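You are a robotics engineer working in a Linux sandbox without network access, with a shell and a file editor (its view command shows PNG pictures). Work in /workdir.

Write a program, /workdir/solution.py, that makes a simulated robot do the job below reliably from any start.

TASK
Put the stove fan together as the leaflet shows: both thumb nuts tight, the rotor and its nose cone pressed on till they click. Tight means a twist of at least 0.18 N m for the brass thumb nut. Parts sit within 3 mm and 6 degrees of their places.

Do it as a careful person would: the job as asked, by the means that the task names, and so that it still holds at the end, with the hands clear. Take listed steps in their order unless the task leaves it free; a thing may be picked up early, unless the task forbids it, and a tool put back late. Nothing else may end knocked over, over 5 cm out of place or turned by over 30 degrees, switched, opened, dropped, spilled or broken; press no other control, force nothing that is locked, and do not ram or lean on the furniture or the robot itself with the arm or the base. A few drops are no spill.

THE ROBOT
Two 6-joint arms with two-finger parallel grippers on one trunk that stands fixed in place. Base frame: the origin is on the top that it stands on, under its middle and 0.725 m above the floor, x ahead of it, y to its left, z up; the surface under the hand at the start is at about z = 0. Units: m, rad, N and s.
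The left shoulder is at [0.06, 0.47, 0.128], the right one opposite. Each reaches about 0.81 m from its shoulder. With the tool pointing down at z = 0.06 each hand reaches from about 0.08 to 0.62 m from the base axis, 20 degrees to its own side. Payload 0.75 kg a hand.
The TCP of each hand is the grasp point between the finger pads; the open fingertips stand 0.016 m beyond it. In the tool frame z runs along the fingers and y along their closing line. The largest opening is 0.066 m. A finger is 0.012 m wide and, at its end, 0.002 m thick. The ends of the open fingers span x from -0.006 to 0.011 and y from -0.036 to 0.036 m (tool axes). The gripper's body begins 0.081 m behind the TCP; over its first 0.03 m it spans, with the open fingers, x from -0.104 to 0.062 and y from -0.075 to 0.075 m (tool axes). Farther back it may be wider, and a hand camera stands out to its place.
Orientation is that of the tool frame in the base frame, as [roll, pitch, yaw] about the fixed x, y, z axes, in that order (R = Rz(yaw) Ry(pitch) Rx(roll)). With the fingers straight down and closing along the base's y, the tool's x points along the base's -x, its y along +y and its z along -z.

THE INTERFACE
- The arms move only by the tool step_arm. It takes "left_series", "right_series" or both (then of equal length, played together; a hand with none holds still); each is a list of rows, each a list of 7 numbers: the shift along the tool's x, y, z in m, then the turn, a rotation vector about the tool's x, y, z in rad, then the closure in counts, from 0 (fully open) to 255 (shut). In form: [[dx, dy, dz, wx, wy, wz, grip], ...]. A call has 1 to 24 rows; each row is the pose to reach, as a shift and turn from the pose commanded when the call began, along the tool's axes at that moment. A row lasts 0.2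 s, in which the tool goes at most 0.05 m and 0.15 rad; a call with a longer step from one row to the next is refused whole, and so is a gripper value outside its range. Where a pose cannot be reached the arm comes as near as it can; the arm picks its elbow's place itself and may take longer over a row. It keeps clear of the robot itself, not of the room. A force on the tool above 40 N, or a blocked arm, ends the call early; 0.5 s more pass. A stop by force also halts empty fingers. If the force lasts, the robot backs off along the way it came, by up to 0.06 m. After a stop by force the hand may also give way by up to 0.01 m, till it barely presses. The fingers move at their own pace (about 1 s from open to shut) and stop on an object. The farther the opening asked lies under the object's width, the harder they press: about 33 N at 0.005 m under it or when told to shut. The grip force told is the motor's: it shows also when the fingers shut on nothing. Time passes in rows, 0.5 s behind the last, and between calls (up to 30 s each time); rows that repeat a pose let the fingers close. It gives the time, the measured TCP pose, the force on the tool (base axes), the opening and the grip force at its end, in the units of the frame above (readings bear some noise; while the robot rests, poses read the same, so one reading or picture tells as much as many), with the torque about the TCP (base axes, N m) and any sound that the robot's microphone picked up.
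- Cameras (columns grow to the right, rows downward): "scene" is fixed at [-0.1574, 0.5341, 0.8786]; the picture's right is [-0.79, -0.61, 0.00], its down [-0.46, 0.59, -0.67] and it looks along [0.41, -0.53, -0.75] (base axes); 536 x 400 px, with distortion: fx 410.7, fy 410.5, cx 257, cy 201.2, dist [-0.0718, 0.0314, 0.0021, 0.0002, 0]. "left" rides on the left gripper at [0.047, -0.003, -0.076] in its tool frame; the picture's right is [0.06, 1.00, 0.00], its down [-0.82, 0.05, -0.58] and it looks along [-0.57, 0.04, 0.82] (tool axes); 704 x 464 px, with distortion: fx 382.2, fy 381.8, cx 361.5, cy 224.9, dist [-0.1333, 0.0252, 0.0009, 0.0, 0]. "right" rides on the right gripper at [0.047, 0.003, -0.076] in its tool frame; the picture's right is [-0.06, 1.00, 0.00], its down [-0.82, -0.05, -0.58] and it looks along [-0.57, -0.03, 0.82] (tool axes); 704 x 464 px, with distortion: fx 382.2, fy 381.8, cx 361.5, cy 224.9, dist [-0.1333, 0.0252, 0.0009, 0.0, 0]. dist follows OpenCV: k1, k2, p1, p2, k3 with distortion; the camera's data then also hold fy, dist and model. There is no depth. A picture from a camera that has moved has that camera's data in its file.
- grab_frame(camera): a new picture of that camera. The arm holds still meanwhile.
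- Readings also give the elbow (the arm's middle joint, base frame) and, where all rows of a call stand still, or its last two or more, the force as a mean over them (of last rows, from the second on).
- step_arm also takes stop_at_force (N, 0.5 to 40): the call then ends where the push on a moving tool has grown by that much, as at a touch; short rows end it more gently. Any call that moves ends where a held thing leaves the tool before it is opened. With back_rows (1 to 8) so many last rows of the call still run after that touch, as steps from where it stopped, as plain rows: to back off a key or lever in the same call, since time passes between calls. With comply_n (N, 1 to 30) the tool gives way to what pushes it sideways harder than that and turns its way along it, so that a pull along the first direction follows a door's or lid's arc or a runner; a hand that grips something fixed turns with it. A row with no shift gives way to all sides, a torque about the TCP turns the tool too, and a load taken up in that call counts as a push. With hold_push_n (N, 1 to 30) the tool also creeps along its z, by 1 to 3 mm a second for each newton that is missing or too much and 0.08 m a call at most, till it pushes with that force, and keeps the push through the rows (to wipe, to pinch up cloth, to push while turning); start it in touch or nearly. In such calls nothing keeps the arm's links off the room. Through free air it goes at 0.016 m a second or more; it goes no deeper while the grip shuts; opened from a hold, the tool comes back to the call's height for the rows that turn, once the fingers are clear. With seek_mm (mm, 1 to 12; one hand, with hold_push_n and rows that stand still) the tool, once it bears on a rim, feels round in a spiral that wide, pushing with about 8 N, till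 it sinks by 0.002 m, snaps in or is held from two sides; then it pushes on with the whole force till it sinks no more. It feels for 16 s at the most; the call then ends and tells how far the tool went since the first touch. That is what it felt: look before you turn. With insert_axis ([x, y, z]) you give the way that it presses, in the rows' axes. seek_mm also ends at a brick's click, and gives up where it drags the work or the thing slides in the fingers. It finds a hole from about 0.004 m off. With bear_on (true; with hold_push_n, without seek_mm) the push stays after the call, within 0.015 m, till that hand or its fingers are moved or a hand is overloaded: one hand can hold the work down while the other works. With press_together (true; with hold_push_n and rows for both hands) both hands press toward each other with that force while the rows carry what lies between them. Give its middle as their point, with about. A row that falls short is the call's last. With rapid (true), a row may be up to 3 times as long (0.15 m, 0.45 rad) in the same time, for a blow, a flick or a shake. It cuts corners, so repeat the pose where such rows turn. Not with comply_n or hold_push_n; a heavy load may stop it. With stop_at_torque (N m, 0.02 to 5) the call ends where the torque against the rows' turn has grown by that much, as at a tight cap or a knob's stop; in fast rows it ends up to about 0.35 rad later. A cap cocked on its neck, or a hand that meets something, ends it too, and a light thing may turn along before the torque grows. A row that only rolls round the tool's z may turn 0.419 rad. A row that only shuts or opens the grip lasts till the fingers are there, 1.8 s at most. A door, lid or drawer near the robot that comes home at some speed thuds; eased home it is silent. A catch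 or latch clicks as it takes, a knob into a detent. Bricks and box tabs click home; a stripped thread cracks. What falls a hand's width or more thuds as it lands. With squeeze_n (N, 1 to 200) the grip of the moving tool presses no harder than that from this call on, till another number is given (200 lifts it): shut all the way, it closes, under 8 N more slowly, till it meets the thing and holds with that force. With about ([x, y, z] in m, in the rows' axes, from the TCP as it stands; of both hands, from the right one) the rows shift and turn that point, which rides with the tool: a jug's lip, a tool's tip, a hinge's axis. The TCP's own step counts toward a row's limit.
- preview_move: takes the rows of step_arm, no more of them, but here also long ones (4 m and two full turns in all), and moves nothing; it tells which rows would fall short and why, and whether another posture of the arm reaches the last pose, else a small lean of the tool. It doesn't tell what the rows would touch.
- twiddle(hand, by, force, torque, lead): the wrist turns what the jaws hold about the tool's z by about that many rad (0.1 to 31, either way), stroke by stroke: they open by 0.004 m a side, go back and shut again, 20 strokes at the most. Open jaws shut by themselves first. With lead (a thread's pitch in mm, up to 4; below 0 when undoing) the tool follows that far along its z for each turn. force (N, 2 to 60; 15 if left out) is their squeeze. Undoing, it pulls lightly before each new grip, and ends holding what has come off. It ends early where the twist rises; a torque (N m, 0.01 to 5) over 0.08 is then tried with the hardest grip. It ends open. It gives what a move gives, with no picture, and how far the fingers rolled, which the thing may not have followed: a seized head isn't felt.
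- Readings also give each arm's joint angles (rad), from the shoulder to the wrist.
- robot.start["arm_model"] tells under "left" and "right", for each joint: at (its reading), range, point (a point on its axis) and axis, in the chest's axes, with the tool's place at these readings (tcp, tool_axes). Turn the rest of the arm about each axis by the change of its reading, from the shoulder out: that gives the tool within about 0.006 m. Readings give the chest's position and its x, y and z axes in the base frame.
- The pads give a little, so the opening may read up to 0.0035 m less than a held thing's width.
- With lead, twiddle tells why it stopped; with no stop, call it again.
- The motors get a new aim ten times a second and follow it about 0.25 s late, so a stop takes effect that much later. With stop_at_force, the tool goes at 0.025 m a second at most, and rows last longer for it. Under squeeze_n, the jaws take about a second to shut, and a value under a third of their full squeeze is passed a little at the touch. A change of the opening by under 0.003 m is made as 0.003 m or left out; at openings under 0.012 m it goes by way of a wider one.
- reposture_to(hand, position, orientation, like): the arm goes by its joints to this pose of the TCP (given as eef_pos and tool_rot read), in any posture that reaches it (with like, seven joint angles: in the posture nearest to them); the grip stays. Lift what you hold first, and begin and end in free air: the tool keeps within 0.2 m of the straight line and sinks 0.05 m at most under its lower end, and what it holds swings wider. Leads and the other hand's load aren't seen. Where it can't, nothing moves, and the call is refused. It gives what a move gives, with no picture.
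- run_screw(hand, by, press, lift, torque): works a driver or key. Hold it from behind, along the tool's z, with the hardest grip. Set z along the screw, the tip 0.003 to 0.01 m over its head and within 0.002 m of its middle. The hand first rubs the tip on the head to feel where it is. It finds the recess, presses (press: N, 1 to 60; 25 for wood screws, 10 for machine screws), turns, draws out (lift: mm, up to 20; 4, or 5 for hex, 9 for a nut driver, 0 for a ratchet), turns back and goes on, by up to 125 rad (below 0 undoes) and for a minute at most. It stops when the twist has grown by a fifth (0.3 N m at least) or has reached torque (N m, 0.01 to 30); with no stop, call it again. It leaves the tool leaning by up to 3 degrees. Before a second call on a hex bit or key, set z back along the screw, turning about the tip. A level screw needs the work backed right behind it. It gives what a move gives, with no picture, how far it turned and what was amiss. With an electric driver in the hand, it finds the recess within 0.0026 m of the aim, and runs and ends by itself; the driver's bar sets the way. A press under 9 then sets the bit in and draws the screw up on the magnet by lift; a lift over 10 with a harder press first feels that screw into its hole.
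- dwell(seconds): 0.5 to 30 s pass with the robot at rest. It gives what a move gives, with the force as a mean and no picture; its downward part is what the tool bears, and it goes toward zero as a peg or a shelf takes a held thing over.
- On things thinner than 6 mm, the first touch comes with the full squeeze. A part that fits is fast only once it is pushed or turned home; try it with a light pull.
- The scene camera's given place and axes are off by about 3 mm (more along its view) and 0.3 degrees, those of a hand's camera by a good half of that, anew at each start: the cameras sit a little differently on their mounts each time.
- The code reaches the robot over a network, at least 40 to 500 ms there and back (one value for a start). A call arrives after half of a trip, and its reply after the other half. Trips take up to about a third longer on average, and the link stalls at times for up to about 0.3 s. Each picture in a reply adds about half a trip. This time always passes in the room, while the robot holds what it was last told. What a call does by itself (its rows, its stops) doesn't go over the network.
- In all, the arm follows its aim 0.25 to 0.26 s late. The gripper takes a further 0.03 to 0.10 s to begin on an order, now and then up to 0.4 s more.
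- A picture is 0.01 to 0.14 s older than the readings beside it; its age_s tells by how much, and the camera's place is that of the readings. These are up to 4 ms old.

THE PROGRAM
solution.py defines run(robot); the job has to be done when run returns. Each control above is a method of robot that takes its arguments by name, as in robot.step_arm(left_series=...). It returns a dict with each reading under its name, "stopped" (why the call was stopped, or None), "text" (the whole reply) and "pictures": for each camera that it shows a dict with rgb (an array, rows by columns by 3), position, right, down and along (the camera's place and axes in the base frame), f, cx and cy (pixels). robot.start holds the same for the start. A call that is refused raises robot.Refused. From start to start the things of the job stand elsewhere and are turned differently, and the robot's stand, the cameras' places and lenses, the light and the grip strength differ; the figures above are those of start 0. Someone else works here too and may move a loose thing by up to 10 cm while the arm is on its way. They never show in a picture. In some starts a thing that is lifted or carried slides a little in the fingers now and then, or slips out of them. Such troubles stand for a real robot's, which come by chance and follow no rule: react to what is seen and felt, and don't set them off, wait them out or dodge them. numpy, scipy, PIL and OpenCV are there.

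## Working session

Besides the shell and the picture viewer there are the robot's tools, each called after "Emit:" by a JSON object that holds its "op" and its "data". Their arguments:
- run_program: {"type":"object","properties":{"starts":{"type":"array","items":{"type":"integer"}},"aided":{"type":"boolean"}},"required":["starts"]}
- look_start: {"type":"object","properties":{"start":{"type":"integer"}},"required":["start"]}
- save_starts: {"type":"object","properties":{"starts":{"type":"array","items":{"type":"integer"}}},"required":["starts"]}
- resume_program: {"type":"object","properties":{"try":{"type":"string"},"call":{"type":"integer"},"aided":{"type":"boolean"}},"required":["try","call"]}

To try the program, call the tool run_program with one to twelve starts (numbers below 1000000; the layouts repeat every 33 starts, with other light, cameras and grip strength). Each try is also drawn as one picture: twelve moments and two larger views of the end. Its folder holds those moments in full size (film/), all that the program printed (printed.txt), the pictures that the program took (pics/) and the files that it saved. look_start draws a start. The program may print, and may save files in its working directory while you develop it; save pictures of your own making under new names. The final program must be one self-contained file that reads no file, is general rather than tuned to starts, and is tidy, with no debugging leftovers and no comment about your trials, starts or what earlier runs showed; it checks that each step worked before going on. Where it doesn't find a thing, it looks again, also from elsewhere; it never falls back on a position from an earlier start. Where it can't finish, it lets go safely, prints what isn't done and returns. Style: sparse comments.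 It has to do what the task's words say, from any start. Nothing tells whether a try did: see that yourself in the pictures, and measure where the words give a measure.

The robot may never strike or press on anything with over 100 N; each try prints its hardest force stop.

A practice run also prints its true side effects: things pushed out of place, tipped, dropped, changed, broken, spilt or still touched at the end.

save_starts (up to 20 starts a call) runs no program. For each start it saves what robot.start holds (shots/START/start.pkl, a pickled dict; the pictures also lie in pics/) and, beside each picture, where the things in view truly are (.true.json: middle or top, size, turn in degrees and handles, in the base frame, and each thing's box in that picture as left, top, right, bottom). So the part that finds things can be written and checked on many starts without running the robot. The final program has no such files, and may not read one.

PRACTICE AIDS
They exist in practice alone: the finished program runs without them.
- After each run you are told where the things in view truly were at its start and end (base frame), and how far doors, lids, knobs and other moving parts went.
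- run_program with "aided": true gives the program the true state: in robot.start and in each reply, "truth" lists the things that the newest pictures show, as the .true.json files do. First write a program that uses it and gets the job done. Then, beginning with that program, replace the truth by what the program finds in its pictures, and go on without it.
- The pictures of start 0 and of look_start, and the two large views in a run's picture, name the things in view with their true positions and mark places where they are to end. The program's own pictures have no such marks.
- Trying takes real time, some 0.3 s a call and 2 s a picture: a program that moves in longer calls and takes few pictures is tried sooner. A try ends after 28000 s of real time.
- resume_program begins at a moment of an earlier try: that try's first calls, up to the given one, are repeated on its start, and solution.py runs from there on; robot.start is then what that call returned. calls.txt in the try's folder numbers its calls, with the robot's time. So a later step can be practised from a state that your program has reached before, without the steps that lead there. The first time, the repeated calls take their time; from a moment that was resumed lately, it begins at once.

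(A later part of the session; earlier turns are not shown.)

```bash
cd /workdir; ls; ls src dev runs | head -120; wc -l src/*.py; cat src/mk.sh; cat src/tail_dev.py
```

```text
dev
pics
runs
shots
solution.py
src
src_028
start0
view
dev:
__pycache__
an1.py
an2.py
cone.py
cone_fit.pkl
cover.py
dbg.py
dry.py
e1.py
e10.py
e2.py
e3.py
e4.py
e5.py
e6.py
e7.py
e8.py
e9.py
ed.py
em.py
em2.py
fitmodel.py
fp.py
fs.py
fs2.py
guard.py
kin.py
lag.py
lay.py
layouts.py
load.py
mont.py
motor_fit.pkl
nut_fit.pkl
p.sh
rob.py
rotor_fit.pkl
showpics.py
sink_fit.pkl
spacer_fit.pkl
stand_fit.pkl
stand_fit2.pkl
stand_fit3.pkl
strap_fit.pkl
sv.py
t1.py
t10.py
t2.py
t3.py
t4.py
t5.py
t6.py
t7.py
t8.py
t9.py
tile_fit.pkl
vis.py
zoom.py

runs:
002_start1
004_start0
005_start3
006_start3
007_start30
008_start3
009_start3
010_start22
010_start9
011_start22
011_start9
012_start22
012_start9
013_start1
013_start12
013_start16
013_start20
013_start27
013_start31
013_start4
013_start6
014_start27
015_start12
016_start12
017_start12
018_start12
019_start12
020_start12
021_start12
022_start12
023_start12
024_start12
025_start0
025_start1
025_start2
025_start3
025_start4
025_start5
026_start1
026_start2
026_start3
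026_start5
027_start2
028_start1
028_start10
028_start11
028_start3
028_start7
028_start8
029_start2
029_start9
030_start2

src:
a_geom.py
b_shapes.py
c_view.py
d_arm.py
e_scene.py
   117 src/a_geom.py
   178 src/b_shapes.py
   158 src/c_view.py
   438 src/d_arm.py
   281 src/e_scene.py
   425 src/f_hands.py
   509 src/g_fan.py
    74 src/tail_dev.py
    27 src/tail_exp.py
    23 src/tail_guard.py
    32 src/tail_lay.py
     6 src/tail_survey.py
  2268 total
cd /workdir/src; (cat [a-h]_*.py; echo "RESUME='$2'"; cat $1) > ../solution.py; python3 -c "import ast;ast.parse(open('/workdir/solution.py').read())"

import pickle, os, time, traceback, sys
np.set_printoptions(precision=1,suppress=True,linewidth=220)
class Rec:
    def __init__(s,robot): s.r=robot; s.n=0; s.start=robot.start; s.Refused=robot.Refused; s.truth=robot.start.get('truth'); s.seen=set()
    def __getattr__(s,name):
        f=getattr(s.r,name)
        def g(**kw):
            s.n+=1
            try: r=f(**kw)
            except s.Refused as e: print(s.n,'REFUSED',name,e); s.n-=1; raise
            if r.get('truth'): s.truth=r['truth']
            if name!='grab_frame':
                for l in r['text'].split('\n'):
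                    if l and not l.startswith(('time_s','left_','right_','chest','left joints','right joints','stops so far')): print('   [%d] %s'%(s.n,l[:300]))
            return r
        return g
REC=None; NPIC=[0]
def draw(view,items):
    im=cv2.resize(((view.rgb[...,::-1]/255.)**0.75*255).astype(np.uint8),None,fx=2,fy=2,interpolation=cv2.INTER_CUBIC)
    for k,(sh,T) in enumerate(items):
        for u in view.outline(sh,T,[o for o in items if o[1] is not T])[1]: cv2.circle(im,tuple(np.rint((u*2+.5)*16).astype(int)),12,[(0,255,0),(0,0,255),(255,128,0),(255,0,255),(0,255,255)][k%5],-1,cv2.LINE_AA,4)
    return np.ascontiguousarray(im[::-1,::-1])
def DBG(tag,*a):
    n=REC.n
    if tag in('study','hold'):
        job,view=a[:2]; arm=view.arm; back=inv(arm.eye())
        items=[(t.shape,back@t.T) for t in job.things if t.kind!='leaflet' and norm((back@t.T)[:3,3])<0.45 and (back@t.T)[2,3]>0.02]
        if tag=='hold': items=[(arm.held.shape,a[3])]+items; print(n,'hold',arm.held.kind,'%.2f'%a[4],untwist(arm.lens()@a[3]@inv(arm.hold))*1e3,'w %.1f'%(arm.width*1e3))
        else:
            if arm.held: items=[(arm.held.shape,inv(arm.lens())@arm.hold)]+items
            print(n,'look',arm.name,' '.join('%s %.2f'%(t.kind,s) for t,s in a[2].items() if s))
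        os.makedirs('dbg',exist_ok=True); cv2.imwrite('dbg/%04d.jpg'%n,draw(view,items))
        pickle.dump(dict(tag=tag,q=view.q,width=arm.width,arm=arm.name,lens=arm.lens(),eye=arm.eye(),things=[(t.kind,t.T,t.mounted) for t in job.things],held=arm.held and arm.held.kind,hold=arm.hold,found=a[3] if tag=='hold' else None),open('dbg/%04d.pkl'%n,'wb'))
    elif tag=='cross':
        job,view,arm,found,score,change=a; back=inv(view.arm.eye())
        items=[(arm.held.shape,found),(finger_shape(round(arm.width/MM)),back@arm.tool())]+[(t.shape,back@t.T) for t in job.fan]
        cv2.imwrite('dbg/%04d.jpg'%n,draw(view,items)); print(n,'cross %.2f'%score,change*1e3)
    elif tag=='lag':
        arm=a[0]
        if arm.command is not None:
            W=np.r_[arm.reply[arm.name+'_force'],arm.reply[arm.name+'_ft_torque']]
            open('lag.txt','a').write(' '.join(map(str,[n,arm.side,*arm.q,*arm.command,*(arm.command-arm.aim(arm.q,0)),*(-W@arm.point_jacobian(arm.q,np.zeros(3))),*W,*gravity(arm.q,arm.load)]))+'\n')
    elif tag=='survey':
        out=[dict(pic=dict(rgb=v.rgb,f=v.f[0],fy=v.f[1],cx=v.c[0],cy=v.c[1],dist=v.k),q=v.q,width=0.066,arm=v.arm.name,mount=v.arm.mount) for v in a[0]]
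        pickle.dump((REC.start,out),open('survey%d.pkl'%n,'wb'))
    elif tag=='cand': print('   cand',a[0],(a[1][:2,3]*1e3).round(),'%.2f'%a[2])
    elif tag=='step':
        job=a[0]; job.view=None
        for arm in job.arms: arm.robot=None; arm.reply={key:v for key,v in arm.reply.items() if key!='pictures'}
        pickle.dump((job,0,REC.n),open('ck%04d.pkl'%n,'wb'))
        for arm in job.arms: arm.robot=REC
        print('=====',a[1],'call',n,flush=True)
    elif tag=='trouble':
        print('   at',' < '.join('%s:%d'%(f.name,f.lineno) for f in traceback.extract_tb(a[0].__traceback__)[::-1][:6]),type(a[0]).__name__)
    elif tag=='aimed':
        job,arm,T=a; print(n,'aimed',untwist(inv(T)@arm.tool()@arm.hold)*1e3)
    else: print('  ' if tag in('settle','lower') else '',n,tag,*[np.round(np.asarray(x)*1e3,1) if isinstance(x,(np.ndarray,float)) else x for x in a])
def run(robot):
    global REC
    REC=Rec(robot); sys.modules[__name__]=sys.modules.get(__name__) or type(sys)(__name__); sys.modules[__name__].__dict__.update(globals())
    if RESUME:
        job,first,REC.n=pickle.load(open(RESUME,'rb'))
        for arm in job.arms: arm.robot=REC
        for t in job.belief.members:
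            if isinstance(t,Thing): t.shape=SHAPES[t.kind]
    else: job=Job(REC)
    out=sys.stdout; sys.stdout=open('log.txt','w',buffering=1)
    try:
        job.work(); job.leave(); job.tangled=False
        left=list(dict.fromkeys(name for name,*_ in job.steps())); print('END',left[:2],[(t.kind,t.clicked) for t in job.things if t.kind in AXLES])
    finally:
        sys.stdout=out
    print(''.join(l[:110].rstrip()+'\n' for l in open('log.txt') if l.startswith(('Trouble','END')))[-500:])
```

```bash
cd /workdir/src; cat a_geom.py b_shapes.py c_view.py
```

```text
"""Puts the stove fan together with two arms, guided by the hand cameras.

Solid models of the parts are fitted to the edges in the pictures. One Kalman filter
takes these fits and learns both where the parts are and how far each arm's readings are off.
"""
from collections import Counter
from functools import cache
from itertools import product

import cv2
import numpy as np
from scipy.spatial import ConvexHull
from scipy.spatial.distance import cdist
from scipy.spatial.transform import Rotation

MM = 0.001
PI = np.pi
UP = np.array([0.0, 0.0, 1.0])
DOWN = np.diag([-1.0, 1.0, -1.0])
FAR = 90  # widest search for an outline, in pixels


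class Failed(Exception):
    """A step that did not work out."""


class Lost(Failed):
    """A thing is not where it was thought to be."""

    def __init__(self, thing, how):
        super().__init__(f'the {thing.kind} {how}')
        self.thing = thing


# ---------------------------------------------------------------- geometry

def rot(w):
    return Rotation.from_rotvec(w).as_matrix()


def rotvec(R):
    return Rotation.from_matrix(R).as_rotvec()


def about(axis, angle):
    """Rotation matrices about the x, y or z axis (0, 1, 2), for one angle or many."""
    i, j = (axis + 1) % 3, (axis + 2) % 3
    R = np.zeros(np.shape(angle) + (3, 3))
    R[..., axis, axis] = 1
    R[..., i, i] = R[..., j, j] = np.cos(angle)
    R[..., j, i] = np.sin(angle)
    R[..., i, j] = -R[..., j, i]
    return R


def pose(R=np.eye(3), p=(0, 0, 0)):
    T = np.zeros(np.shape(R)[:-2] + (4, 4))
    T[..., :3, :3], T[..., :3, 3], T[..., 3, 3] = R, p, 1
    return T


def shift(x=0.0, y=0.0, z=0.0):
    return pose(p=(x, y, z))


def turn(axis, angle):
    return pose(about(axis, angle))


def inv(T):
    return pose(T[:3, :3].T, -T[:3, :3].T @ T[:3, 3])


def twist(x):
    return pose(rot(x[3:]), x[:3])


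def untwist(T):
    return np.r_[T[:3, 3], rotvec(T[:3, :3])]


def adjoint(T):
    R = T[:3, :3]
    return np.block([[R, np.cross(T[:3, 3], R.T).T], [np.zeros((3, 3)), R]])


def apply(T, P):
    return P @ np.swapaxes(T[..., :3, :3], -1, -2) + (T[..., None, :3, 3] if T.ndim > 2 else T[:3, 3])


def norm(v):
    return np.linalg.norm(v, axis=-1)


def unit(v):
    return v / (norm(v)[..., None] + 1e-12)


def wrap(a):
    return (a + PI) % (2 * PI) - PI


def yaw(T):
    return np.arctan2(T[1, 0] - T[0, 1], T[0, 0] + T[1, 1])


def tilt(T):
    return np.arccos(np.clip(T[2, 2], -1, 1))


def upright(T):
    return pose(about(2, yaw(T)), T[:3, 3])


def between(A, B, s):
    return A @ twist(untwist(inv(A) @ B) * s)


# ---------------------------------------------------------------- models (mm, origin at the bottom centre)

def box(x0, x1, y0, y1, z0, z1):
    return np.array([[x, y, z] for x in (x0, x1) for y in (y0, y1) for z in (z0, z1)], float)


def ring(r, z, x=0.0, n=32):
    a = np.arange(n) * 2 * PI / n
    return np.c_[x + r * np.cos(a), r * np.sin(a), np.full(n, float(z))]


def lathe(profile, x=0.0, n=32):
    return np.vstack([ring(r, z, x, n) for r, z in profile])


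def forward(solid, z):
    """Lays a solid of revolution along -y at height z."""
    return solid @ about(0, PI / 2).T + [0, 0, z]


def prism(xz, half):
    return np.array([[x, y, z] for x, z in xz for y in (-half, half)], float)


class Shape:
    """A union of convex solids with the rims of its holes, sampled along every edge that may show."""

    axis = UP

    def __init__(self, solids, rims=(), step=1.5):
        solids = [s * MM for s in solids]
        corners = np.vstack(solids)
        self.middle = (corners.min(0) + corners.max(0)) / 2
        self.radius, self.size = norm(corners[:, :2]).max(), norm(corners - self.middle).max()
        planes, edges, self.skins = [], [], []
        for v in solids:
            hull = ConvexHull(v)
            self.skins.append(v if len(v) > 24 else np.unique(np.linspace(v[:, None], v[None], 7).reshape(-1, 3), axis=0))
            eq = hull.equations
            planes.append(eq[np.unique(np.round(eq * [1e4, 1e4, 1e4, 1e6]), axis=0, return_index=True)[1]])
            for f, (tri, others) in enumerate(zip(hull.simplices, hull.neighbors)):
                for k, g in enumerate(others):
                    bend = eq[f, :3] @ eq[g, :3]
                    if g > f and bend < 0.99999:
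                        edges.append((v[tri[k - 1]], v[tri[k - 2]], eq[f, :3], eq[g, :3], bend > 0.8, False))
        for v in rims:
            face = UP if v[0, 2] else -UP
            edges += [(v[k - 1] * MM, v[k] * MM, face, face, False, True) for k in range(len(v))]
        self.planes = np.vstack(planes)
        self.first = np.cumsum([0] + [len(p) for p in planes[:-1]])
        rows = []
        for a, b, n1, n2, smooth, rim in edges:
            steps = norm(b - a) / MM / step
            n = max(1, round(steps))
            rows += [np.r_[a + (k + 0.5) / n * (b - a), unit(b - a), n1, n2, smooth, rim, min(1, steps / n)]
                     for k in range(n)]
        P, D, n1, n2, (smooth, rim, weight) = *np.split(np.array(rows)[:, :12], 4, axis=1), np.array(rows)[:, 12:].T
        buried = sum(self.distance(P + 1e-4 * (np.cos(a) * n1 + np.sin(a) * np.cross(D, n1))) < 0
                     for a in (np.arange(12) + 0.5) * PI / 6)
        keep = (rim > 0) | ((buried < 12) & ((buried != 6) | (smooth > 0)))
        self.P, self.D, self.n1, self.n2 = P[keep], D[keep], n1[keep], n2[keep]
        self.smooth, self.weight = smooth[keep] > 0, weight[keep]

    def distance(self, P):
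        """A lower bound of each point's distance, negative inside."""
        return np.maximum.reduceat(P @ self.planes[:, :3].T + self.planes[:, 3], self.first, axis=1).min(1)

    def hides(self, P, eye):
        a = P @ self.planes[:, :3].T + self.planes[:, 3] + 5e-5
        b = self.planes[:, :3] @ eye + self.planes[:, 3] + 5e-5
        t = a / (a - b + 1e-15)
        enter = np.maximum.reduceat(np.where(a > 0, np.where(b > 0, 2, t), 0), self.first, axis=1)
        leave = np.minimum.reduceat(np.where(b > 0, t, 1), self.first, axis=1)
        return (enter < leave).any(1)

    def visible(self, eye):
        sight = eye - self.P
        front1, front2 = (self.n1 * sight).sum(1) > 0, (self.n2 * sight).sum(1) > 0
        k = np.flatnonzero(np.where(self.smooth, front1 ^ front2, front1 | front2))
        return k[~self.hides(self.P[k], eye)] if len(k) else k


class Assembly(Shape):
    """Shapes fixed together, each at its pose."""

    def __init__(self, parts):
        self.P = np.vstack([apply(T, s.P) for s, T in parts])
        self.D, self.n1, self.n2 = np.hstack([np.stack([s.D, s.n1, s.n2]) @ T[:3, :3].T for s, T in parts])
        self.smooth, self.weight = np.hstack([s.smooth for s, _ in parts]), np.hstack([s.weight for s, _ in parts])
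        self.planes = np.vstack([s.planes @ inv(T) for s, T in parts])
        self.skins = [apply(T, skin) for s, T in parts for skin in s.skins]
        starts = np.cumsum([0] + [len(s.planes) for s, _ in parts])
        self.first = np.hstack([s.first + start for (s, _), start in zip(parts, starts)])
        self.middle, self.radius = apply(parts[0][1], parts[0][0].middle), norm(self.P[:, :2]).max()
        self.size = norm(self.P - self.middle).max()


class Tipped(Assembly):
    """A shape that is turned by R about its core, a point this high on its axis, and rests on the table."""

    def __init__(self, shape, R, core):
        T = pose(R) @ shift(z=-core)
        self.core, self.axis = -apply(T, shape.P)[:, 2].min(), R @ shape.axis
        self.tipping = shift(z=self.core) @ T
        super().__init__([(shape, self.tipping)])


def stand_shape():
    solids = [box(-59.3, 59.3, -41.4, 41.4, 0, 7.5), box(-46, 46, -17.9, 17.9, 100, 108),
              prism([(-33.6, 7.5), (33.6, 7.5), (-10.9, 45), (10.9, 45)], 17.4),
              prism([(-29.8, 100), (29.8, 100), (-10.9, 45), (10.9, 45)], 17.4),
              forward(lathe([(11.5, 17.4), (11.5, 21.7)]), 26.1)]
    for s in (-1, 1):
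        solids += [lathe([(2.8, 108), (2.8, 173.8), (1.6, 175)], s * 36, 16),
                   box(s * 12.1, s * 46, -23.9, 23.9, 100, 108), box(s * 20.5, s * 23.5, -23.9, 23.9, 108, 110)]
        solids += [box(s * 12.1, s * 23.5, t * 20.5, t * 23.9, 108, 110) for t in (-1, 1)]
    return Shape(solids, step=2.5)


def rest_solids():
    return [box(-9.85, 9.85, -34.7, 34.7, 0, 14)] + [box(-29.9, 29.9, s * 26.2, s * 34.8, 0, 3.6) for s in (-1, 1)]


def sink_shape():
    solids = [box(-14.5, 14.5, -20, 20, 0, 20.2)]
    for s in (-1, 1):
        solids += [box(s * 14.5, s * 46, -20, 20, 0, 33), box(-14.5, 14.5, s * 13.45, s * 20, 20.2, 25.2)]
        for root, x, z in ((2.25, 80, 4.8), (9.4, 79.1, 17.75), (17.7, 77.1, 30.6), (24.3, 74.2, 42.9), (31, 70.5, 55)):
            n = 0.9 * unit(np.array([root - z, x - 46]))
            solids.append(prism([(p + a * n) * [s, 1] for p in ((45, root), (x, z)) for a in (-1, 1)], 20))
    return Shape(solids, [ring(3.65, 33, s * 36, 16) for s in (-1, 1)], 2.5)


def motor_shape():
    body = [(sx * (9.7 + 4.3 * np.cos(a)), 14 + sz * (9.7 + 4.3 * np.sin(a)))
            for a in np.arange(5) * PI / 8 for sx in (-1, 1) for sz in (-1, 1)]
    return Shape([prism(body, 13), forward(lathe([(4.35, 13), (4.35, 26.6)], n=24), 14),
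                  forward(lathe([(2.1, 26.6), (2.1, 38.2), (0.8, 41)], n=16), 14)], step=1.0)


def strap_shape():
    solids = [box(-17.85, 17.85, -10.85, 10.85, 15, 18.2)]
    for s in (-1, 1):
        solids += [box(s * 15, s * 17.85, -10.85, 10.85, 0, 15), box(s * 17.85, s * 46, -10.85, 10.85, 0, 4.2)]
    return Shape(solids, [ring(4, 4.2, s * 36.1, 16) for s in (-1, 1)])


def rotor_shape():
    outline = ((8, 5.5), (41, 18.3), (63.5, 19.2), (71, 17.7), (76, 11.6), (77, 7))
    blade = np.array([(x, s * y, z) for x, y in outline for s in (-1, 1) for z in (-0.5, 0.5)])
    blade = blade @ about(0, 0.28).T + [0, 0, 7]
    return Shape([lathe([(12.1, 0), (12.1, 24.6)]), lathe([(3.3, 24.6), (3.3, 32)], n=16)]
                 + [blade @ about(2, k * 2 * PI / 3).T for k in range(3)])


SHAPES = {
    'stand': stand_shape(), 'sink': sink_shape(), 'motor': motor_shape(), 'strap': strap_shape(),
    'rotor': rotor_shape(), 'tile': Shape([box(-20, 20, -20, 20, 0, 4)]), 'rest': Shape(rest_solids()),
    'tile on rest': Shape(rest_solids() + [box(-20, 20, -20, 20, 14, 18)]),
    'spacer': Shape([lathe([(7.5, 0), (7.5, 13.7)])], [ring(3.5, z, n=16) for z in (0, 13.7)], 1.0),
    'nut': Shape([lathe([(13, 5.5), (13, 16)]), lathe([(7, 0), (7, 5.5)])], [ring(3.25, z, n=16) for z in (0, 16)], 1.0),
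    'cone': Shape([lathe([(11.1, 0), (11.1, 10), (9.75, 13), (6.6, 17), (2, 19)])], [ring(3.7, 0, n=16)], 1.0),
    'leaflet': Shape([prism([(-117, 0), (118, 236), (118, 0)], 210) @ about(2, PI / 2).T], step=8),
}
# How a fallen part may lie: its turn about its own axis, then its turn about y, and the height of its core.
FALLEN = {'nut aslant': (0, 0.74, 0.0108), 'nut on its side': (0, PI / 2, 0.0108), 'nut upside down': (0, PI, 0.0108),
          'cone on its side': (0, PI / 2, 0.007), 'cone aslant': (0, 2.05, 0.007), 'cone on its nose': (0, 2.6, 0.007),
          'cone upside down': (0, PI, 0.007), 'spacer on its side': (0, PI / 2, 0.0069),
          'strap on its side': (PI / 2, PI / 2, 0.0135), 'motor on its back': (-PI / 2, PI / 2, 0.014)}
SHAPES.update({kind: Tipped(SHAPES[kind.split()[0]], about(1, tip) @ about(2, facing), core)
               for kind, (facing, tip, core) in FALLEN.items()})
FIXTURES = Shape([lathe([(55, 0), (55, 130)], n=12), prism([(-30, 130), (30, 130), (-170, 600), (-100, 600)], 28)]
                 + [lathe([(110, 0), (110, 20)], 60, 12) + [0, s * 470, 0] for s in (-1, 1)]
                 + [lathe([(70, 0), (70, 150)], 60, 12) + [0, s * 470, 0] for s in (-1, 1)], step=500)
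KEEP_OUT = Shape([lathe([(116, 0), (116, 90)], 60) + [0, s * 470, 0] for s in (-1, 1)], step=500)  # round the arms' feet
FINGER = np.array([(-32, 6.8, -50), (-3, 0.5, 14), (7, 0.5, 14), (7, 2, 14), (20.5, 22, -41), (30, 22, -53)]) * MM


# ---------------------------------------------------------------- pictures

class View:
    """One picture. All poses given to it are in the camera's frame."""

    def __init__(self, picture):
        self.rgb = picture['rgb']
        self.f = np.array([picture['f'], picture.get('fy', picture['f'])])
        self.c = np.array([picture['cx'], picture['cy']])
        self.k = np.array(picture.get('dist', np.zeros(5)), float)
        self.image = cv2.GaussianBlur(self.rgb.astype(np.float32) / 255, (0, 0), 0.6)
        self.free = np.ones(self.rgb.shape[:2], bool)
        self.maps = self.cues = None

    def mask_fingers(self, tool, width):
        covered = np.zeros(self.free.shape, np.uint8)
        h, w = covered.shape
        for side in (-1, 1):
            corners = apply(tool, (FINGER + [0, width / 2, 0]) * [1, side, 1])
            line = self.project(np.vstack([np.linspace(a, b, 6) for a, b in zip(corners, corners[1:])]))
            edge = w / 2 + np.sign(line[-1, 0] - line[0, 0]) * 3 * w
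            line = np.vstack([line, [[edge, line[-1, 1]], [edge, 3 * h], [line[0, 0], 3 * h]]])
            cv2.fillPoly(covered, [np.rint(line).astype(np.int32)], 1)
        self.free = cv2.dilate(covered, cv2.getStructuringElement(cv2.MORPH_ELLIPSE, (13, 13))) == 0

    def project(self, P):
        n = P[..., :2] / np.maximum(P[..., 2:], 1e-3)
        n = n * np.minimum(1, 2.0 / (norm(n)[..., None] + 1e-9))
        x, y, k = n[..., 0], n[..., 1], self.k
        r = x * x + y * y
        g = 1 + r * (k[0] + r * (k[1] + r * k[4]))
        return np.stack([x * g + 2 * k[2] * x * y + k[3] * (r + 2 * x * x),
                         y * g + k[2] * (r + 2 * y * y) + 2 * k[3] * x * y], -1) * self.f + self.c

    def rays(self, uv):
        uv = np.array(uv, float).reshape(-1, 2)
        P = np.c_[(uv - self.c) / self.f, np.ones(len(uv))]
        for _ in range(12):
            P[:, :2] += (uv - self.project(P)) / self.f
        return unit(P)

    def sees(self, uv):
        h, w = self.free.shape
        u, v = np.rint(uv[..., 0]).astype(int), np.rint(uv[..., 1]).astype(int)
        return (u > 1) & (u < w - 2) & (v > 1) & (v < h - 2) & self.free[np.clip(v, 0, h - 1), np.clip(u, 0, w - 1)]

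    def outline(self, shape, T, blockers=()):
        """The model's edge points in sight: points, pixels, normals, weights, and the share not hidden."""
        k = shape.visible(inv(T)[:3, 3])
        P = apply(T, shape.P[k])
        uv = self.project(P)
        along = self.project(P + 1e-4 * shape.D[k] @ T[:3, :3].T) - uv
        weight = shape.weight[k] * np.minimum(norm(along) * P[:, 2] / 1e-4 / self.f[0], 1)
        ok = self.sees(uv) & (P[:, 2] > 0.02)
        for other, To in blockers:
            if ok.any():
                back = inv(To)
                ok[ok] = ~other.hides(apply(back, P[ok]), back[:3, 3])
        along = unit(along[ok])
        return shape.P[k[ok]], uv[ok], np.c_[-along[:, 1], along[:, 0]], weight[ok], weight[ok].sum() / (weight.sum() + 1e-9)

    def edges(self, uv, normals, reach):
        """Offset and strength of the likeliest picture edge along each normal."""
        d = np.arange(-reach - 1.5, reach + 1.6, 0.5)
        line = uv[:, None] + d[:, None] * normals[:, None]
        profile = 0
        for side in (-1.3, 0, 1.3):
            g = (line + side * normals[:, None, ::-1] * [1, -1]).astype(np.float32)
            profile = profile + cv2.remap(self.image, g[..., 0], g[..., 1], cv2.INTER_LINEAR,
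                                          borderMode=cv2.BORDER_REPLICATE) / 3
        slope = np.sqrt(((profile[:, 2:] - profile[:, :-2]) ** 2).mean(2))
        a, b, c, d = slope[:, :-2], slope[:, 1:-1], slope[:, 2:], d[2:-2]
        e = b / (profile[:, 2:-2].mean(2) + 0.15)
        strength = ((b >= a) & (b > c) & self.sees(line[:, 2:-2])) * e * e / (e * e + 0.025 ** 2) * (1 + np.minimum(e, 0.3))
        best = np.arange(len(uv)), (strength * np.exp(-0.5 * (d / (0.7 * reach)) ** 2)).argmax(1)
        a, b, c = a[best], b[best], c[best]
        return d[best[1]] + 0.25 * np.clip((a - c) / np.minimum(a - 2 * b + c, -1e-9), -1, 1), np.minimum(strength[best], 1)

    def fit(self, shape, T, prior, spread, reaches, blockers=()):
        """Refines T under the given prior. Returns the pose, the edges' information and a score from 0 to 1."""
        stiffness = np.linalg.inv(spread)
        for reach in reaches:
            P, uv, normals, weight, _ = self.outline(shape, T, blockers)
            if weight.sum() < 6:
                return T, np.zeros((6, 6)), 0.0
            d, strength = self.edges(uv, normals, reach)
            seen = apply(T, P)
            J = np.stack([((self.project(seen + 1e-6 * e) - uv) * normals).sum(1) / 1e-6 for e in T[:3, :3].T], 1)
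            J = np.c_[J, np.cross(P, J)]
            off, x = untwist(inv(prior) @ T), np.zeros(6)
            for _ in range(4):
                w = weight * strength / (1 + ((d - J @ x) / max(0.25 * reach, 0.7)) ** 2) ** 2
                info = J.T @ (J * w[:, None])
                x = np.linalg.solve(info + stiffness, J.T @ (w * d) - stiffness @ off)
            T = T @ twist(x)
        return T, info, (weight * strength * np.exp(-0.5 * (d - J @ x) ** 2)).sum() / weight.sum()

    def edge_maps(self):
        """Blurred edge strength for twelve edge directions, padded all round."""
        if self.maps is None:
            image = cv2.GaussianBlur(np.log(self.image + 0.15), (0, 0), 0.7)
            gx, gy = cv2.Sobel(image, -1, 1, 0) / 8, cv2.Sobel(image, -1, 0, 1) / 8
            a, b = (gx * gx - gy * gy).mean(2), 2 * (gx * gy).mean(2)
            e, angle = np.hypot(a, b), 0.5 * np.arctan2(b, a)
            e = e / (e + 0.02 ** 2) * self.free
            maps = np.stack([cv2.GaussianBlur(cv2.dilate(np.float32(e * np.cos(angle - k * PI / 12) ** 16), None), (0, 0), 1.2)
                             for k in range(12)])
            self.maps = np.pad(np.rint(100 * (maps - 0.7 * maps.mean(0))).astype(np.int8), ((0, 0), (FAR, FAR), (FAR, FAR)))
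        return self.maps

    def slide(self, shape, T, reach, blockers=(), count=120):
        """Slides the model's outline over the picture. Returns the best score and the pose there."""
        _, uv, normals, weight, share = self.outline(shape, T, blockers)
        if weight.sum() < 6:
            return 0.0, T
        pick = np.searchsorted(np.cumsum(weight), (np.arange(count) + 0.5) / count * weight.sum())
        direction = np.rint(np.arctan2(normals[pick, 1], normals[pick, 0]) * 12 / PI).astype(int) % 12
        reach, maps = min(int(reach), FAR), self.edge_maps()
        size = 2 * reach + 1
        votes = np.zeros((size, size), np.int16)
        for (x, y), k in zip(np.rint(uv[pick]).astype(int) + FAR - reach, direction):
            votes += maps[k, y:y + size, x:x + size]
        y, x = np.unravel_index(votes.argmax(), votes.shape)
        middle = uv[pick].mean(0)
        a, b = self.rays([middle, middle + [x - reach, y - reach]])
        return votes.max() / count / 100, pose(rot(np.cross(a, b))) @ T

    def locate(self, shape, T, spread, reach, blockers=()):
        """Fits a shape that may lie up to `reach` pixels from T. Returns the pose and the score."""
        starts = T, self.slide(shape, T, reach, blockers)[1]
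        return max((self.fit(shape, start, T, spread, (8, 6, 4, 3, 2, 2), blockers)[::2] for start in starts), key=lambda f: f[1])

    def cue(self, colour):
        """How much each pixel looks like a part of this colour, with the table's grey taken as neutral."""
        if not self.cues:
            log = np.log(self.image + 0.04)
            light = log.mean(2)
            table = np.median(log[self.free & (light >= np.percentile(light[self.free], 55))], axis=0)
            r, g, b = np.moveaxis(log - table, 2, 0)
            fine = abs(cv2.GaussianBlur(light, (0, 0), 1) - cv2.GaussianBlur(light, (0, 0), 3))
            levels = {'dark': (-0.6 - (r + g + b) / 3) / 0.4, 'red': (r - g - 0.45) / 0.3, 'grey': (fine - 0.012) / 0.04,
                      'shiny': (cv2.morphologyEx(light, cv2.MORPH_TOPHAT, np.ones((17, 17))) - 0.12) / 0.15,
                      'holed': (cv2.morphologyEx(light, cv2.MORPH_BLACKHAT, np.ones((13, 13))) - 0.3) / 0.3,
                      'yellow': np.minimum((r - b - 0.25) / 0.3, (0.5 - r + g) / 0.15)}
            self.cues = {name: np.uint8(255 * np.clip(level, 0, 1)) for name, level in levels.items()}
        return self.cues[colour]

    def uncovered(self, others):
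        """The pixels that neither the fingers nor these shapes cover."""
        covered = np.zeros(self.free.shape, np.uint8)
        for shape, T in others:
            for skin in shape.skins:
                P = apply(T, skin)
                if (P[:, 2] > 0.02).any():
                    cv2.fillConvexPoly(covered, cv2.convexHull(np.rint(self.project(P[P[:, 2] > 0.02])).astype(np.int32)), 1)
        return self.free & (cv2.dilate(covered, np.ones((9, 9))) == 0)
```

```bash
cd /workdir/src; cat d_arm.py
```

```text
# ---------------------------------------------------------------- arms

CHAIN = ((2, (0, 0, 0)), (1, (0, 0, 0)), (1, (0.0595, 0, 0.3)), (2, (0, 0, 0.3)), (1, (0, 0, 0)), (2, (0, 0, 0.1997)))
LOWEST = np.array([-2.9, -1.7, 0.4, -2.9, -1.75, -2.93])
HIGHEST = np.array([2.9, 1.15, 3.0, 2.9, 2.12, 2.93])
SOFT = np.array([0, 3.0, 1.7, 3.0, 3.3, 0]) * 1e-3  # rad per N m of gravity
DROOP = np.array([0, 2.0, 0.5, 0, 0, 0]) * 1e-3
STICK = np.array([2, 7, 7, 3, 4, 2]) * 1e-3  # half the friction band
STICK_LOAD = np.array([0, 1.7, 0, 0, 0, 0]) * 1e-3
GAINS = np.array([135, 220, 340, 42, 115, 10.4])  # N m per rad
SHOULDER, WRIST = np.eye(6)[[1, 5]]
OPEN = 0.066
PADS = np.array([0, 0, 0.01])
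ARM_ERRORS = np.r_[15, 15, 20, 40, 40, 50,  # joint offsets
                   6, 6, 5, 6, 6, 1,  # base
                   1.3, 1.3, 1.5, 3, 3, 3,  # camera
                   0.1, 1.5, 2, 3, 5, 0.1,  # sag under gravity
                   [0.5] * 6] * 1e-3  # encoder rounding


def links(q):
    """The frame behind each joint, from the shoulder."""
    T, frames = np.eye(4), []
    for j, (axis, offset) in enumerate(CHAIN):
        T = T @ pose(about(axis, q[..., j]), offset)
        frames.append(T)
    return frames


def screws(frames):
    axes = np.array([T[:3, axis] for T, (axis, _) in zip(frames, CHAIN)])
    return np.c_[np.cross([T[:3, 3] for T in frames], axes), axes].T


def gravity(q, load=0.0):
    """Each joint's torque from the weight that it carries."""
    frames = links(q)
    S, torque = screws(frames), np.zeros(6)
    for link, at, mass in ((1, (0.03, 0, 0.15), 0.8), (2, (0, 0, 0.15), 0.7), (4, (0, 0, 0.1), 0.2),
                           (5, (-0.01, 0, -0.1), 0.7), (5, (0, 0, 0.01), load)):
        weight = -9.81 * mass * UP
        torque[:link + 1] += (np.r_[weight, np.cross(apply(frames[link], np.array(at)), weight)] @ S)[:link + 1]
    return torque


def postures(T):
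    """The joint angles, elbow up, that put the tool at T (from the shoulder)."""
    upper, bend = np.hypot(0.3, 0.0595), np.arctan2(0.0595, 0.3)
    wrist = T[:3, 3] - 0.1997 * T[:3, 2]
    c = (wrist @ wrist - upper ** 2 - 0.09) / (0.6 * upper)
    if abs(c) >= 1:
        return []
    e, swing = np.arccos(c), np.arctan2(wrist[1], wrist[0])
    lean = np.arctan2(norm(wrist[:2]), wrist[2]) - np.arctan2(0.3 * np.sin(e), upper + 0.3 * c)
    M = (about(2, swing) @ about(1, lean + e)).T @ T[:3, :3]
    a, b, c = np.arctan2(M[1, 2], M[0, 2]), tilt(M), np.arctan2(M[2, 1], -M[2, 0])
    return [np.array([swing, lean - bend, e + bend, *hand]) for hand in ((a, b, c), (wrap(a + PI), -b, wrap(c + PI)))]


def hand_spheres(width):
    """Spheres (x, y, z, radius) that cover the gripper, in the tool frame."""
    balls = [(x, y, -103, 22) for x in (-15, 15) for y in (-54, -18, 18, 54)]
    balls += [(x, y, z, 22) for x in (-82, -50, 41) for y in (-10, 10) for z in (-103, -135)]
    balls += [(0, 0, z, 42) for z in (-135, -170, -205)]
    for side in (-1, 1):
        for z, half, thick in ((13, 4, 2.5), (6, 5, 3), (-2, 6, 4), (-12, 8, 5.5), (-24, 10, 7.5), (-40, 13, 10), (-62, 18, 14)):
            balls += [(2 + s * half, side * (width / MM / 2 + thick), z, thick) for s in (-1, 0, 1)]
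    return np.array(balls) * MM


@cache
def finger_shape(width):
    """Both fingers, this many mm apart, in the tool frame."""
    return Shape([np.vstack([box(-4, 8, s * width / 2, s * (width / 2 + 3), 15, 16),
                             box(-32, 32, s * width / 2, s * (width / 2 + 28), -60, -59)]) for s in (-1, 1)], step=500)


class Arm:
    """One arm. Joint angles have the right arm's signs; poses are true poses as far as they are known."""

    trim, clicked, swaying = np.zeros(6), False, False

    def __init__(self, robot, name, belief):
        start = robot.start
        self.robot, self.name = robot, name
        self.side = 1 if name == 'left' else -1
        self.signs = np.array([-self.side, 1, 1, -self.side, 1, -self.side])
        self.shoulder = shift(*np.add(start['arm_model'][name]['point'][1], start['chest position']))
        self.error = np.zeros(len(ARM_ERRORS))
        self.error[19:21] = 1e-3
        self.rows = belief.add(self, ARM_ERRORS)
        self.grip, self.load, self.held_width = 0, 0.0, 0.0
        self.held = self.hold = self.origin = self.command = self.mount = None
        self.read(start)

    def correct(self, change):
        self.error = self.error + change

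    def read(self, reply):
        self.reply = reply
        self.width = reply[self.name + '_width']
        q = np.delete(reply[self.name + '_joint angles'], 2) * self.signs
        frames = [self.shoulder @ T for T in links(q)]
        S, at = screws(frames), frames[5][:3, 3]
        J = S[:3] + np.cross(S[3:].T, at).T
        self.q = q + J.T @ np.linalg.solve(J @ J.T + 0.05 * np.eye(3), reply[self.name + '_eef_pos'] - at)

    def base(self):
        return self.shoulder @ twist(self.error[6:12])

    def bias(self, q):
        return self.error[:6] + self.error[18:24] * gravity(q, self.load) + self.error[24:]

    def tool(self, q=None):
        q = self.q if q is None else q
        return self.base() @ links(q + self.bias(q))[5]

    def lens(self):
        return self.mount @ twist(self.error[12:18])

    def eye(self):
        return self.tool() @ self.lens()

    def eye_jacobian(self):
        """How the camera moves in the base frame with each of the arm's errors."""
        S = screws([self.base() @ T for T in links(self.q + self.bias(self.q))])
        return np.hstack([S, adjoint(self.base()), adjoint(self.eye()), S * gravity(self.q, self.load), S])

    def reach(self, T, near=None):
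        """Joint angles for the tool pose T, or None."""
        found = [q - self.bias(q) for q in postures(inv(self.base()) @ T)]
        found = [q for q in found if (q > LOWEST).all() and (q < HIGHEST).all()]
        if near is None:
            return min((q for q in found if abs(q[3]) < 1.9), key=lambda q: abs(q[3]), default=None)
        return min((q for q in found if abs(q - near).max() < 1.5), key=lambda q: norm(q - near), default=None)

    def joints(self, T):
        q = self.reach(T, self.q)
        if q is None:
            raise Failed(f'the {self.name} arm cannot reach its goal')
        return q

    def spheres(self, q, width=None):
        """Centres (for one posture or many) and radii of spheres that cover the arm and what it holds."""
        frames = links(q + self.error[:6])
        hand = hand_spheres(self.width if width is None else width)
        if self.held:
            hand = np.vstack([hand, np.pad(apply(self.hold, self.held.shape.P[::7]), ((0, 0), (0, 1)))])
        forearm = np.linspace(0, 0.3, 7)[:, None] * UP
        centres = np.concatenate([apply(frames[2], forearm), apply(frames[5], hand[:, :3])], -2)
        return apply(self.base(), centres), np.r_[np.full(7, 0.04), hand[:, 3]]

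    def aim(self, q, way):
        """The command at which the joints come to rest at q after moving this way (0: held still)."""
        torque = gravity(q, self.load)
        return q - DROOP - SOFT * torque + way * (STICK + STICK_LOAD * abs(torque))

    def jump(self, q):
        """Goes by the joints, through free air."""
        command = self.aim(q, np.sign(q - self.q) * (abs(q - self.q) > 0.01))
        T = self.shoulder @ links(command)[5]
        try:
            reply = self.robot.reposture_to(hand=self.name, position=T[:3, 3].tolist(),
                                            orientation=Rotation.from_matrix(T[:3, :3]).as_euler('xyz').tolist(),
                                            like=np.insert(command * self.signs, 2, 0).tolist())
        except self.robot.Refused:
            if self.command is None:
                self.command = self.q
            return self.send([command])
        self.finish(reply, command)
        self.swaying = True

    def listen(self, reply):
        self.clicked |= any('snap' in line or 'click' in line for line in reply['text'].splitlines() if 'heard' in line)
        return reply

    def finish(self, reply, command, may_stop=False):
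        self.read(self.listen(reply))
        self.command, self.swaying = None if reply['stopped'] else command, False
        DBG('lag', self)
        if self.held and self.width < self.held_width - 0.005:
            thing, self.held, self.load = self.held, None, 0.0
            thing.T = self.tool() @ self.hold
            raise Lost(thing, 'slipped out of the fingers')
        if reply['stopped'] and not may_stop:
            raise Failed(f"the {self.name} arm was stopped: {reply['stopped']}")

    def series(self, commands):
        back = inv(links(self.command)[5])
        return {self.name + '_series': [[*untwist(back @ links(c)[5]).tolist(), self.grip] for c in commands]}

    def send(self, commands):
        """Plays joint commands, one a row, with rows added where a step is long."""
        if self.command is None:
            self.jump(self.q)
        path = []
        for before, after in zip([self.command] + commands, commands):
            step = abs(after - before)
            n = int(max(step.sum() / 0.14, step @ [0.75, 0.8, 0.5, 0.2, 0.2, 0] / 0.045)) + 1
            path += list(np.linspace(before, after, n + 1)[1:])
        for k in range(0, len(path), 24):
            self.finish(self.robot.step_arm(**self.series(path[k:k + 24])), path[k:k + 24][-1])

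    def follow(self, path, relax=True):
        """Moves through joint angles, leaning each command against its joint's friction."""
        path = np.array([self.q] + list(path))
        moving = np.ptp(path, axis=0) > 0.003
        ways = np.sign(np.diff(path, axis=0)) * moving
        commands = [self.aim(self.q, 0.7 * ways[0])] + [self.aim(q, way) for q, way in zip(path[1:], ways)]
        self.send(commands + [commands[-1]] + [self.aim(path[-1], 0.5 * ways[-1])] * relax)

    def glide(self, q):
        """Goes by the joints, gently."""
        self.follow(np.linspace(self.q, q, 2 + int(abs((q - self.q) / [1, 1, 1, 2, 2, 3]).max() / 0.04))[1:])

    def line(self, goal, step=0.008, start=None):
        """Moves the tool along a straight line."""
        start = self.tool() if start is None else start
        span = untwist(inv(start) @ goal)
        n = int(max(norm(span[:3]), 0.1 * norm(span[3:])) / step) + 1
        self.follow([self.joints(between(start, goal, (k + 1) / n)) for k in range(n)])

    def roll(self, angle, step=0.4, **options):
        """Turns the wrist alone. Returns whether it was stopped."""
        n = int(abs(angle) / step) + 1
        rows = [[0, 0, 0, 0, 0, angle * min(k + 1, n) / n, self.grip] for k in range(n + 1)]
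        self.finish(self.robot.step_arm(**{self.name + '_series': rows}, **options), self.command + angle * WRIST, bool(options))
        return bool(self.reply['stopped'])

    def pressing(self, force, torque=(0, 0, 0), q=None):
        """The command with which the tool bears on something with this force and torque."""
        q = self.q if q is None else q
        give = np.r_[force, torque] @ self.point_jacobian(q, PADS) / GAINS
        return self.aim(q, np.clip(give / STICK, -0.5, 0.5)) + give

    def relax(self):
        self.send([self.aim(self.q, 0)] * 2)

    def ease(self):
        """Takes the shoulder's push off, without moving."""
        self.send([np.where(SHOULDER, np.minimum(self.aim(self.q, 0.7 * SHOULDER), self.still()), self.still())] * 2)

    def point_jacobian(self, q, point):
        """How a point of the tool moves and the tool turns with each joint."""
        frames = [self.base() @ T for T in links(q + self.bias(q))]
        S = screws(frames)
        return np.vstack([S[:3] + np.cross(S[3:].T, apply(frames[5], point)).T, S[3:]])

    def hover(self, goal, point, rise):
        """The posture from which the shoulder alone lowers a point of the tool by `rise` to its goal."""
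        q = self.joints(goal)
        return q + SHOULDER * rise / self.point_jacobian(q, point)[2, 1]

    def still(self):
        return self.aim(self.q, 0) if self.command is None else self.command

    def nudge(self, target, which):
        """Backs the chosen joints off and lands them anew, always from the same side."""
        way, goal = np.array([1, -1, -1, 1, 1, 1]), target - self.trim
        rows = ([self.aim(goal - way * 0.016, -way)] * 2
                + [self.aim(goal - way * back, way) for back in (0.012, 0.008, 0.004, 0, 0)] + [self.aim(goal, 0)])
        self.send([np.where(which, row, self.still()) for row in rows])
        self.trim = self.trim + 0.4 * which * np.clip(self.q - target, -0.01, 0.01)

    def settle(self, goal, point, within, lean=0.02, least=0.002, level=False):
        """Brings a point of the tool in line with its goal, at least `least` short of it.

        The rest of the way is down by the shoulder alone, or along the fingers if the hand is level."""
        ideal = self.joints(goal)
        J = self.point_jacobian(ideal, point)
        if level:
            J = np.kron(np.eye(2), goal[:3, :3].T) @ J
            short, retreat = -J[2], -np.linalg.inv(J)[:, 2]
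        else:
            short, retreat = J[2], SHOULDER / J[2, 1]
            J = J - np.outer(J[:, 1], J[2]) / J[2, 1]
        for within in within + np.linspace(0, 0.03, 25) ** 2:
            off = self.q - ideal
            if abs(off).max() > 0.15:
                raise Failed(f'the {self.name} arm does not get to its goal')
            miss = J @ off
            DBG('settle', miss, off, short @ off)
            if norm(miss[:2]) < within and norm(miss[3:5]) < lean and abs(miss[5]) < 15 * within + level and short @ off > least:
                return
            change = -np.linalg.solve(J[[0, 1, 5], 3:], miss[[0, 1, 5]])
            target = self.q + np.r_[0, 0, 0, change]
            which = abs(target - self.q) > np.array([1, 1, 1, 2.5, 2.5, 10]) * within
            if short @ off < least:
                target, which = ideal + (least + 0.004) * retreat, retreat != 0
            elif not which.any() or norm((miss + J[:, 3:] @ change)[3:5]) > lean:
                target, which = ideal, abs(off) > np.array([0.002, 0.005 if level else 9, 0.005, 0.003, 0.003, 0.01])
            self.nudge(target, which)

    def lower(self, height, point, push, free=0.0):
        """Lowers a point of the tool by the shoulder alone. Past the free way it pushes with about `push` N. Returns what is left."""
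        lever = -self.point_jacobian(self.q, point)[2, 1]
        give = 0.005 + push * lever / GAINS[1]
        command = np.where(SHOULDER, self.aim(self.q, SHOULDER), self.still())
        for _ in range(30):
            left = apply(self.tool(), point)[2] - height
            excess = command[1] - self.aim(self.q, SHOULDER)[1]
            DBG('lower', left, excess)
            if left < 0.001 or excess > give:
                break
            step, free = max(min(left / lever, give + 0.003 - excess + free / lever), 0.002), 0
            before, command = command, command + step * SHOULDER
            self.send(list(np.linspace(before, command, 2 + int(step / 0.005))[1:]) + [command])
        return left

    def descend(self, goal, rise, within, push):
        """Brings the open fingers down to their goal. Returns how far they stayed above it."""
        for _ in range(3):
            self.line(self.tool(self.hover(goal, PADS, rise)))
            self.settle(goal, PADS, within, 0.025)
            left = self.lower(apply(goal, PADS)[2], PADS, push, rise)
            if left > -0.0018:
                break
        return left

    def set_fingers(self, width):
        self.grip = int(round(255 * np.clip(1 - width / OPEN, 0, 1)))
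        self.send([self.still()] * 3)

    def photograph(self, belief):
        if self.swaying:
            self.finish(self.robot.dwell(seconds=0.5), self.command)
        picture = self.listen(self.robot.grab_frame(camera=self.name))['pictures'][self.name]
        axes = Rotation.from_matrix(np.c_[picture['right'], picture['down'], picture['along']]).as_matrix()
        camera = inv(self.shoulder) @ pose(axes, picture['position'])
        if self.mount is None:
            self.mount = inv(links(self.q)[5]) @ camera
        for _ in range(2):
            frames = links(self.q)
            S = adjoint(inv(frames[5])) @ screws(frames)
            miss = untwist(inv(frames[5]) @ camera @ inv(self.mount))
            self.q = self.q + np.linalg.solve(S.T @ S + 1e-3 * np.eye(6), S.T @ miss)
        view = View(picture)
        view.arm, view.q = self, self.q
        view.mask_fingers(inv(self.lens()), self.width)
        self.recall(view, belief)
        return view

    def recall(self, view, belief):
        """Takes the arm as standing where it took this picture."""
        self.q = view.q
        self.error = np.r_[self.error[:24], np.zeros(6)]
        belief.reset(self.rows[24:], ARM_ERRORS[24:])


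# ---------------------------------------------------------------- what is known

class Belief:
    """The joint covariance of the arms' errors and the things' poses."""

    def __init__(self):
        self.P, self.members = np.zeros((0, 0)), []

    def add(self, member, sigma):
        rows = len(self.P) + np.arange(len(sigma))
        self.P = np.pad(self.P, (0, len(sigma)))
        self.members.append(member)
        self.reset(rows, sigma)
        return rows

    def reset(self, rows, sigma):
        self.P[rows, :] = self.P[:, rows] = 0
        self.loosen(rows, sigma)

    def loosen(self, rows, sigma):
        self.P[rows, rows] += np.square(sigma)

    def save(self):
        return self.P.copy(), [(member, {k: v for k, v in vars(member).items() if k in ('T', 'error')}) for member in self.members]

    def restore(self, saved):
        self.P, self.members = saved[0].copy(), [member for member, _ in saved[1]]
        for member, state in saved[1]:
            vars(member).update(state)

    def tie(self, thing, parent, sigma):
        """The thing's place now follows from its parent's, within sigma."""
        self.derive(thing, adjoint(inv(thing.T) @ parent.T), parent.rows, sigma)

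    def leave(self, thing, arm, sigma):
        """The thing now stands on the table where this arm has left it, within sigma."""
        A = (adjoint(inv(thing.T)) @ arm.eye_jacobian()) * np.array([1, 1, 0, 0, 0, 1])[:, None]
        self.derive(thing, A, arm.rows, sigma)

    def derive(self, thing, A, rows, sigma):
        self.P[thing.rows] = A @ self.P[rows]
        self.P[:, thing.rows] = self.P[:, rows] @ A.T
        self.loosen(thing.rows, sigma)

    def shake(self, things, sigma):
        """These things may have moved together, by a twist of the first."""
        G = np.zeros((len(self.P), 6))
        for thing in things:
            G[thing.rows] = adjoint(inv(thing.T) @ things[0].T) * sigma
        self.P += G @ G.T

    def expect(self, arm, thing):
        """The thing's pose before the camera, its Jacobian and its covariance."""
        H = np.zeros((6, len(self.P)))
        H[:, arm.rows] = -adjoint(inv(thing.T)) @ arm.eye_jacobian()
        H[:, thing.rows] = np.eye(6)
        return inv(arm.eye()) @ thing.T, H, H @ self.P @ H.T + np.diag(thing.roughness ** 2)

    def level(self, thing):
        """The thing is known to stand flat on the table."""
        H = np.eye(len(self.P))[thing.rows]
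        spread, info = H @ self.P @ H.T + 1e-10 * np.eye(6), np.diag([0, 0, 1e8, 1e6, 1e6, 0])
        flat = shift(z=-thing.T[2, 3]) @ upright(thing.T)
        self.update(H, spread, np.linalg.solve(info + np.linalg.inv(spread), info @ untwist(inv(thing.T) @ flat)), info)

    def update(self, H, spread, offset, info):
        gain = self.P @ H.T
        change = gain @ np.linalg.solve(spread, offset)
        self.P -= gain @ info @ np.linalg.inv(np.eye(6) + spread @ info) @ gain.T
        self.P = (self.P + self.P.T) / 2
        for member in self.members:
            member.correct(change[member.rows])


class Thing:
    place, facing = None, 0.0  # where on the fan it goes
    run_down, twist = False, 0.0  # of a nut
    clicked = False

    def __init__(self, kind, T, sigma, belief):
        self.kind, self.shape, self.T = kind, SHAPES[kind], T
        self.rows = belief.add(self, sigma)
        self.roughness = np.repeat([0.15, 1.5], 3) * (0.02 if kind == 'leaflet' else 0.001)
        self.present, self.mounted = True, False

    def correct(self, change):
        self.T = self.T @ twist(change)
```

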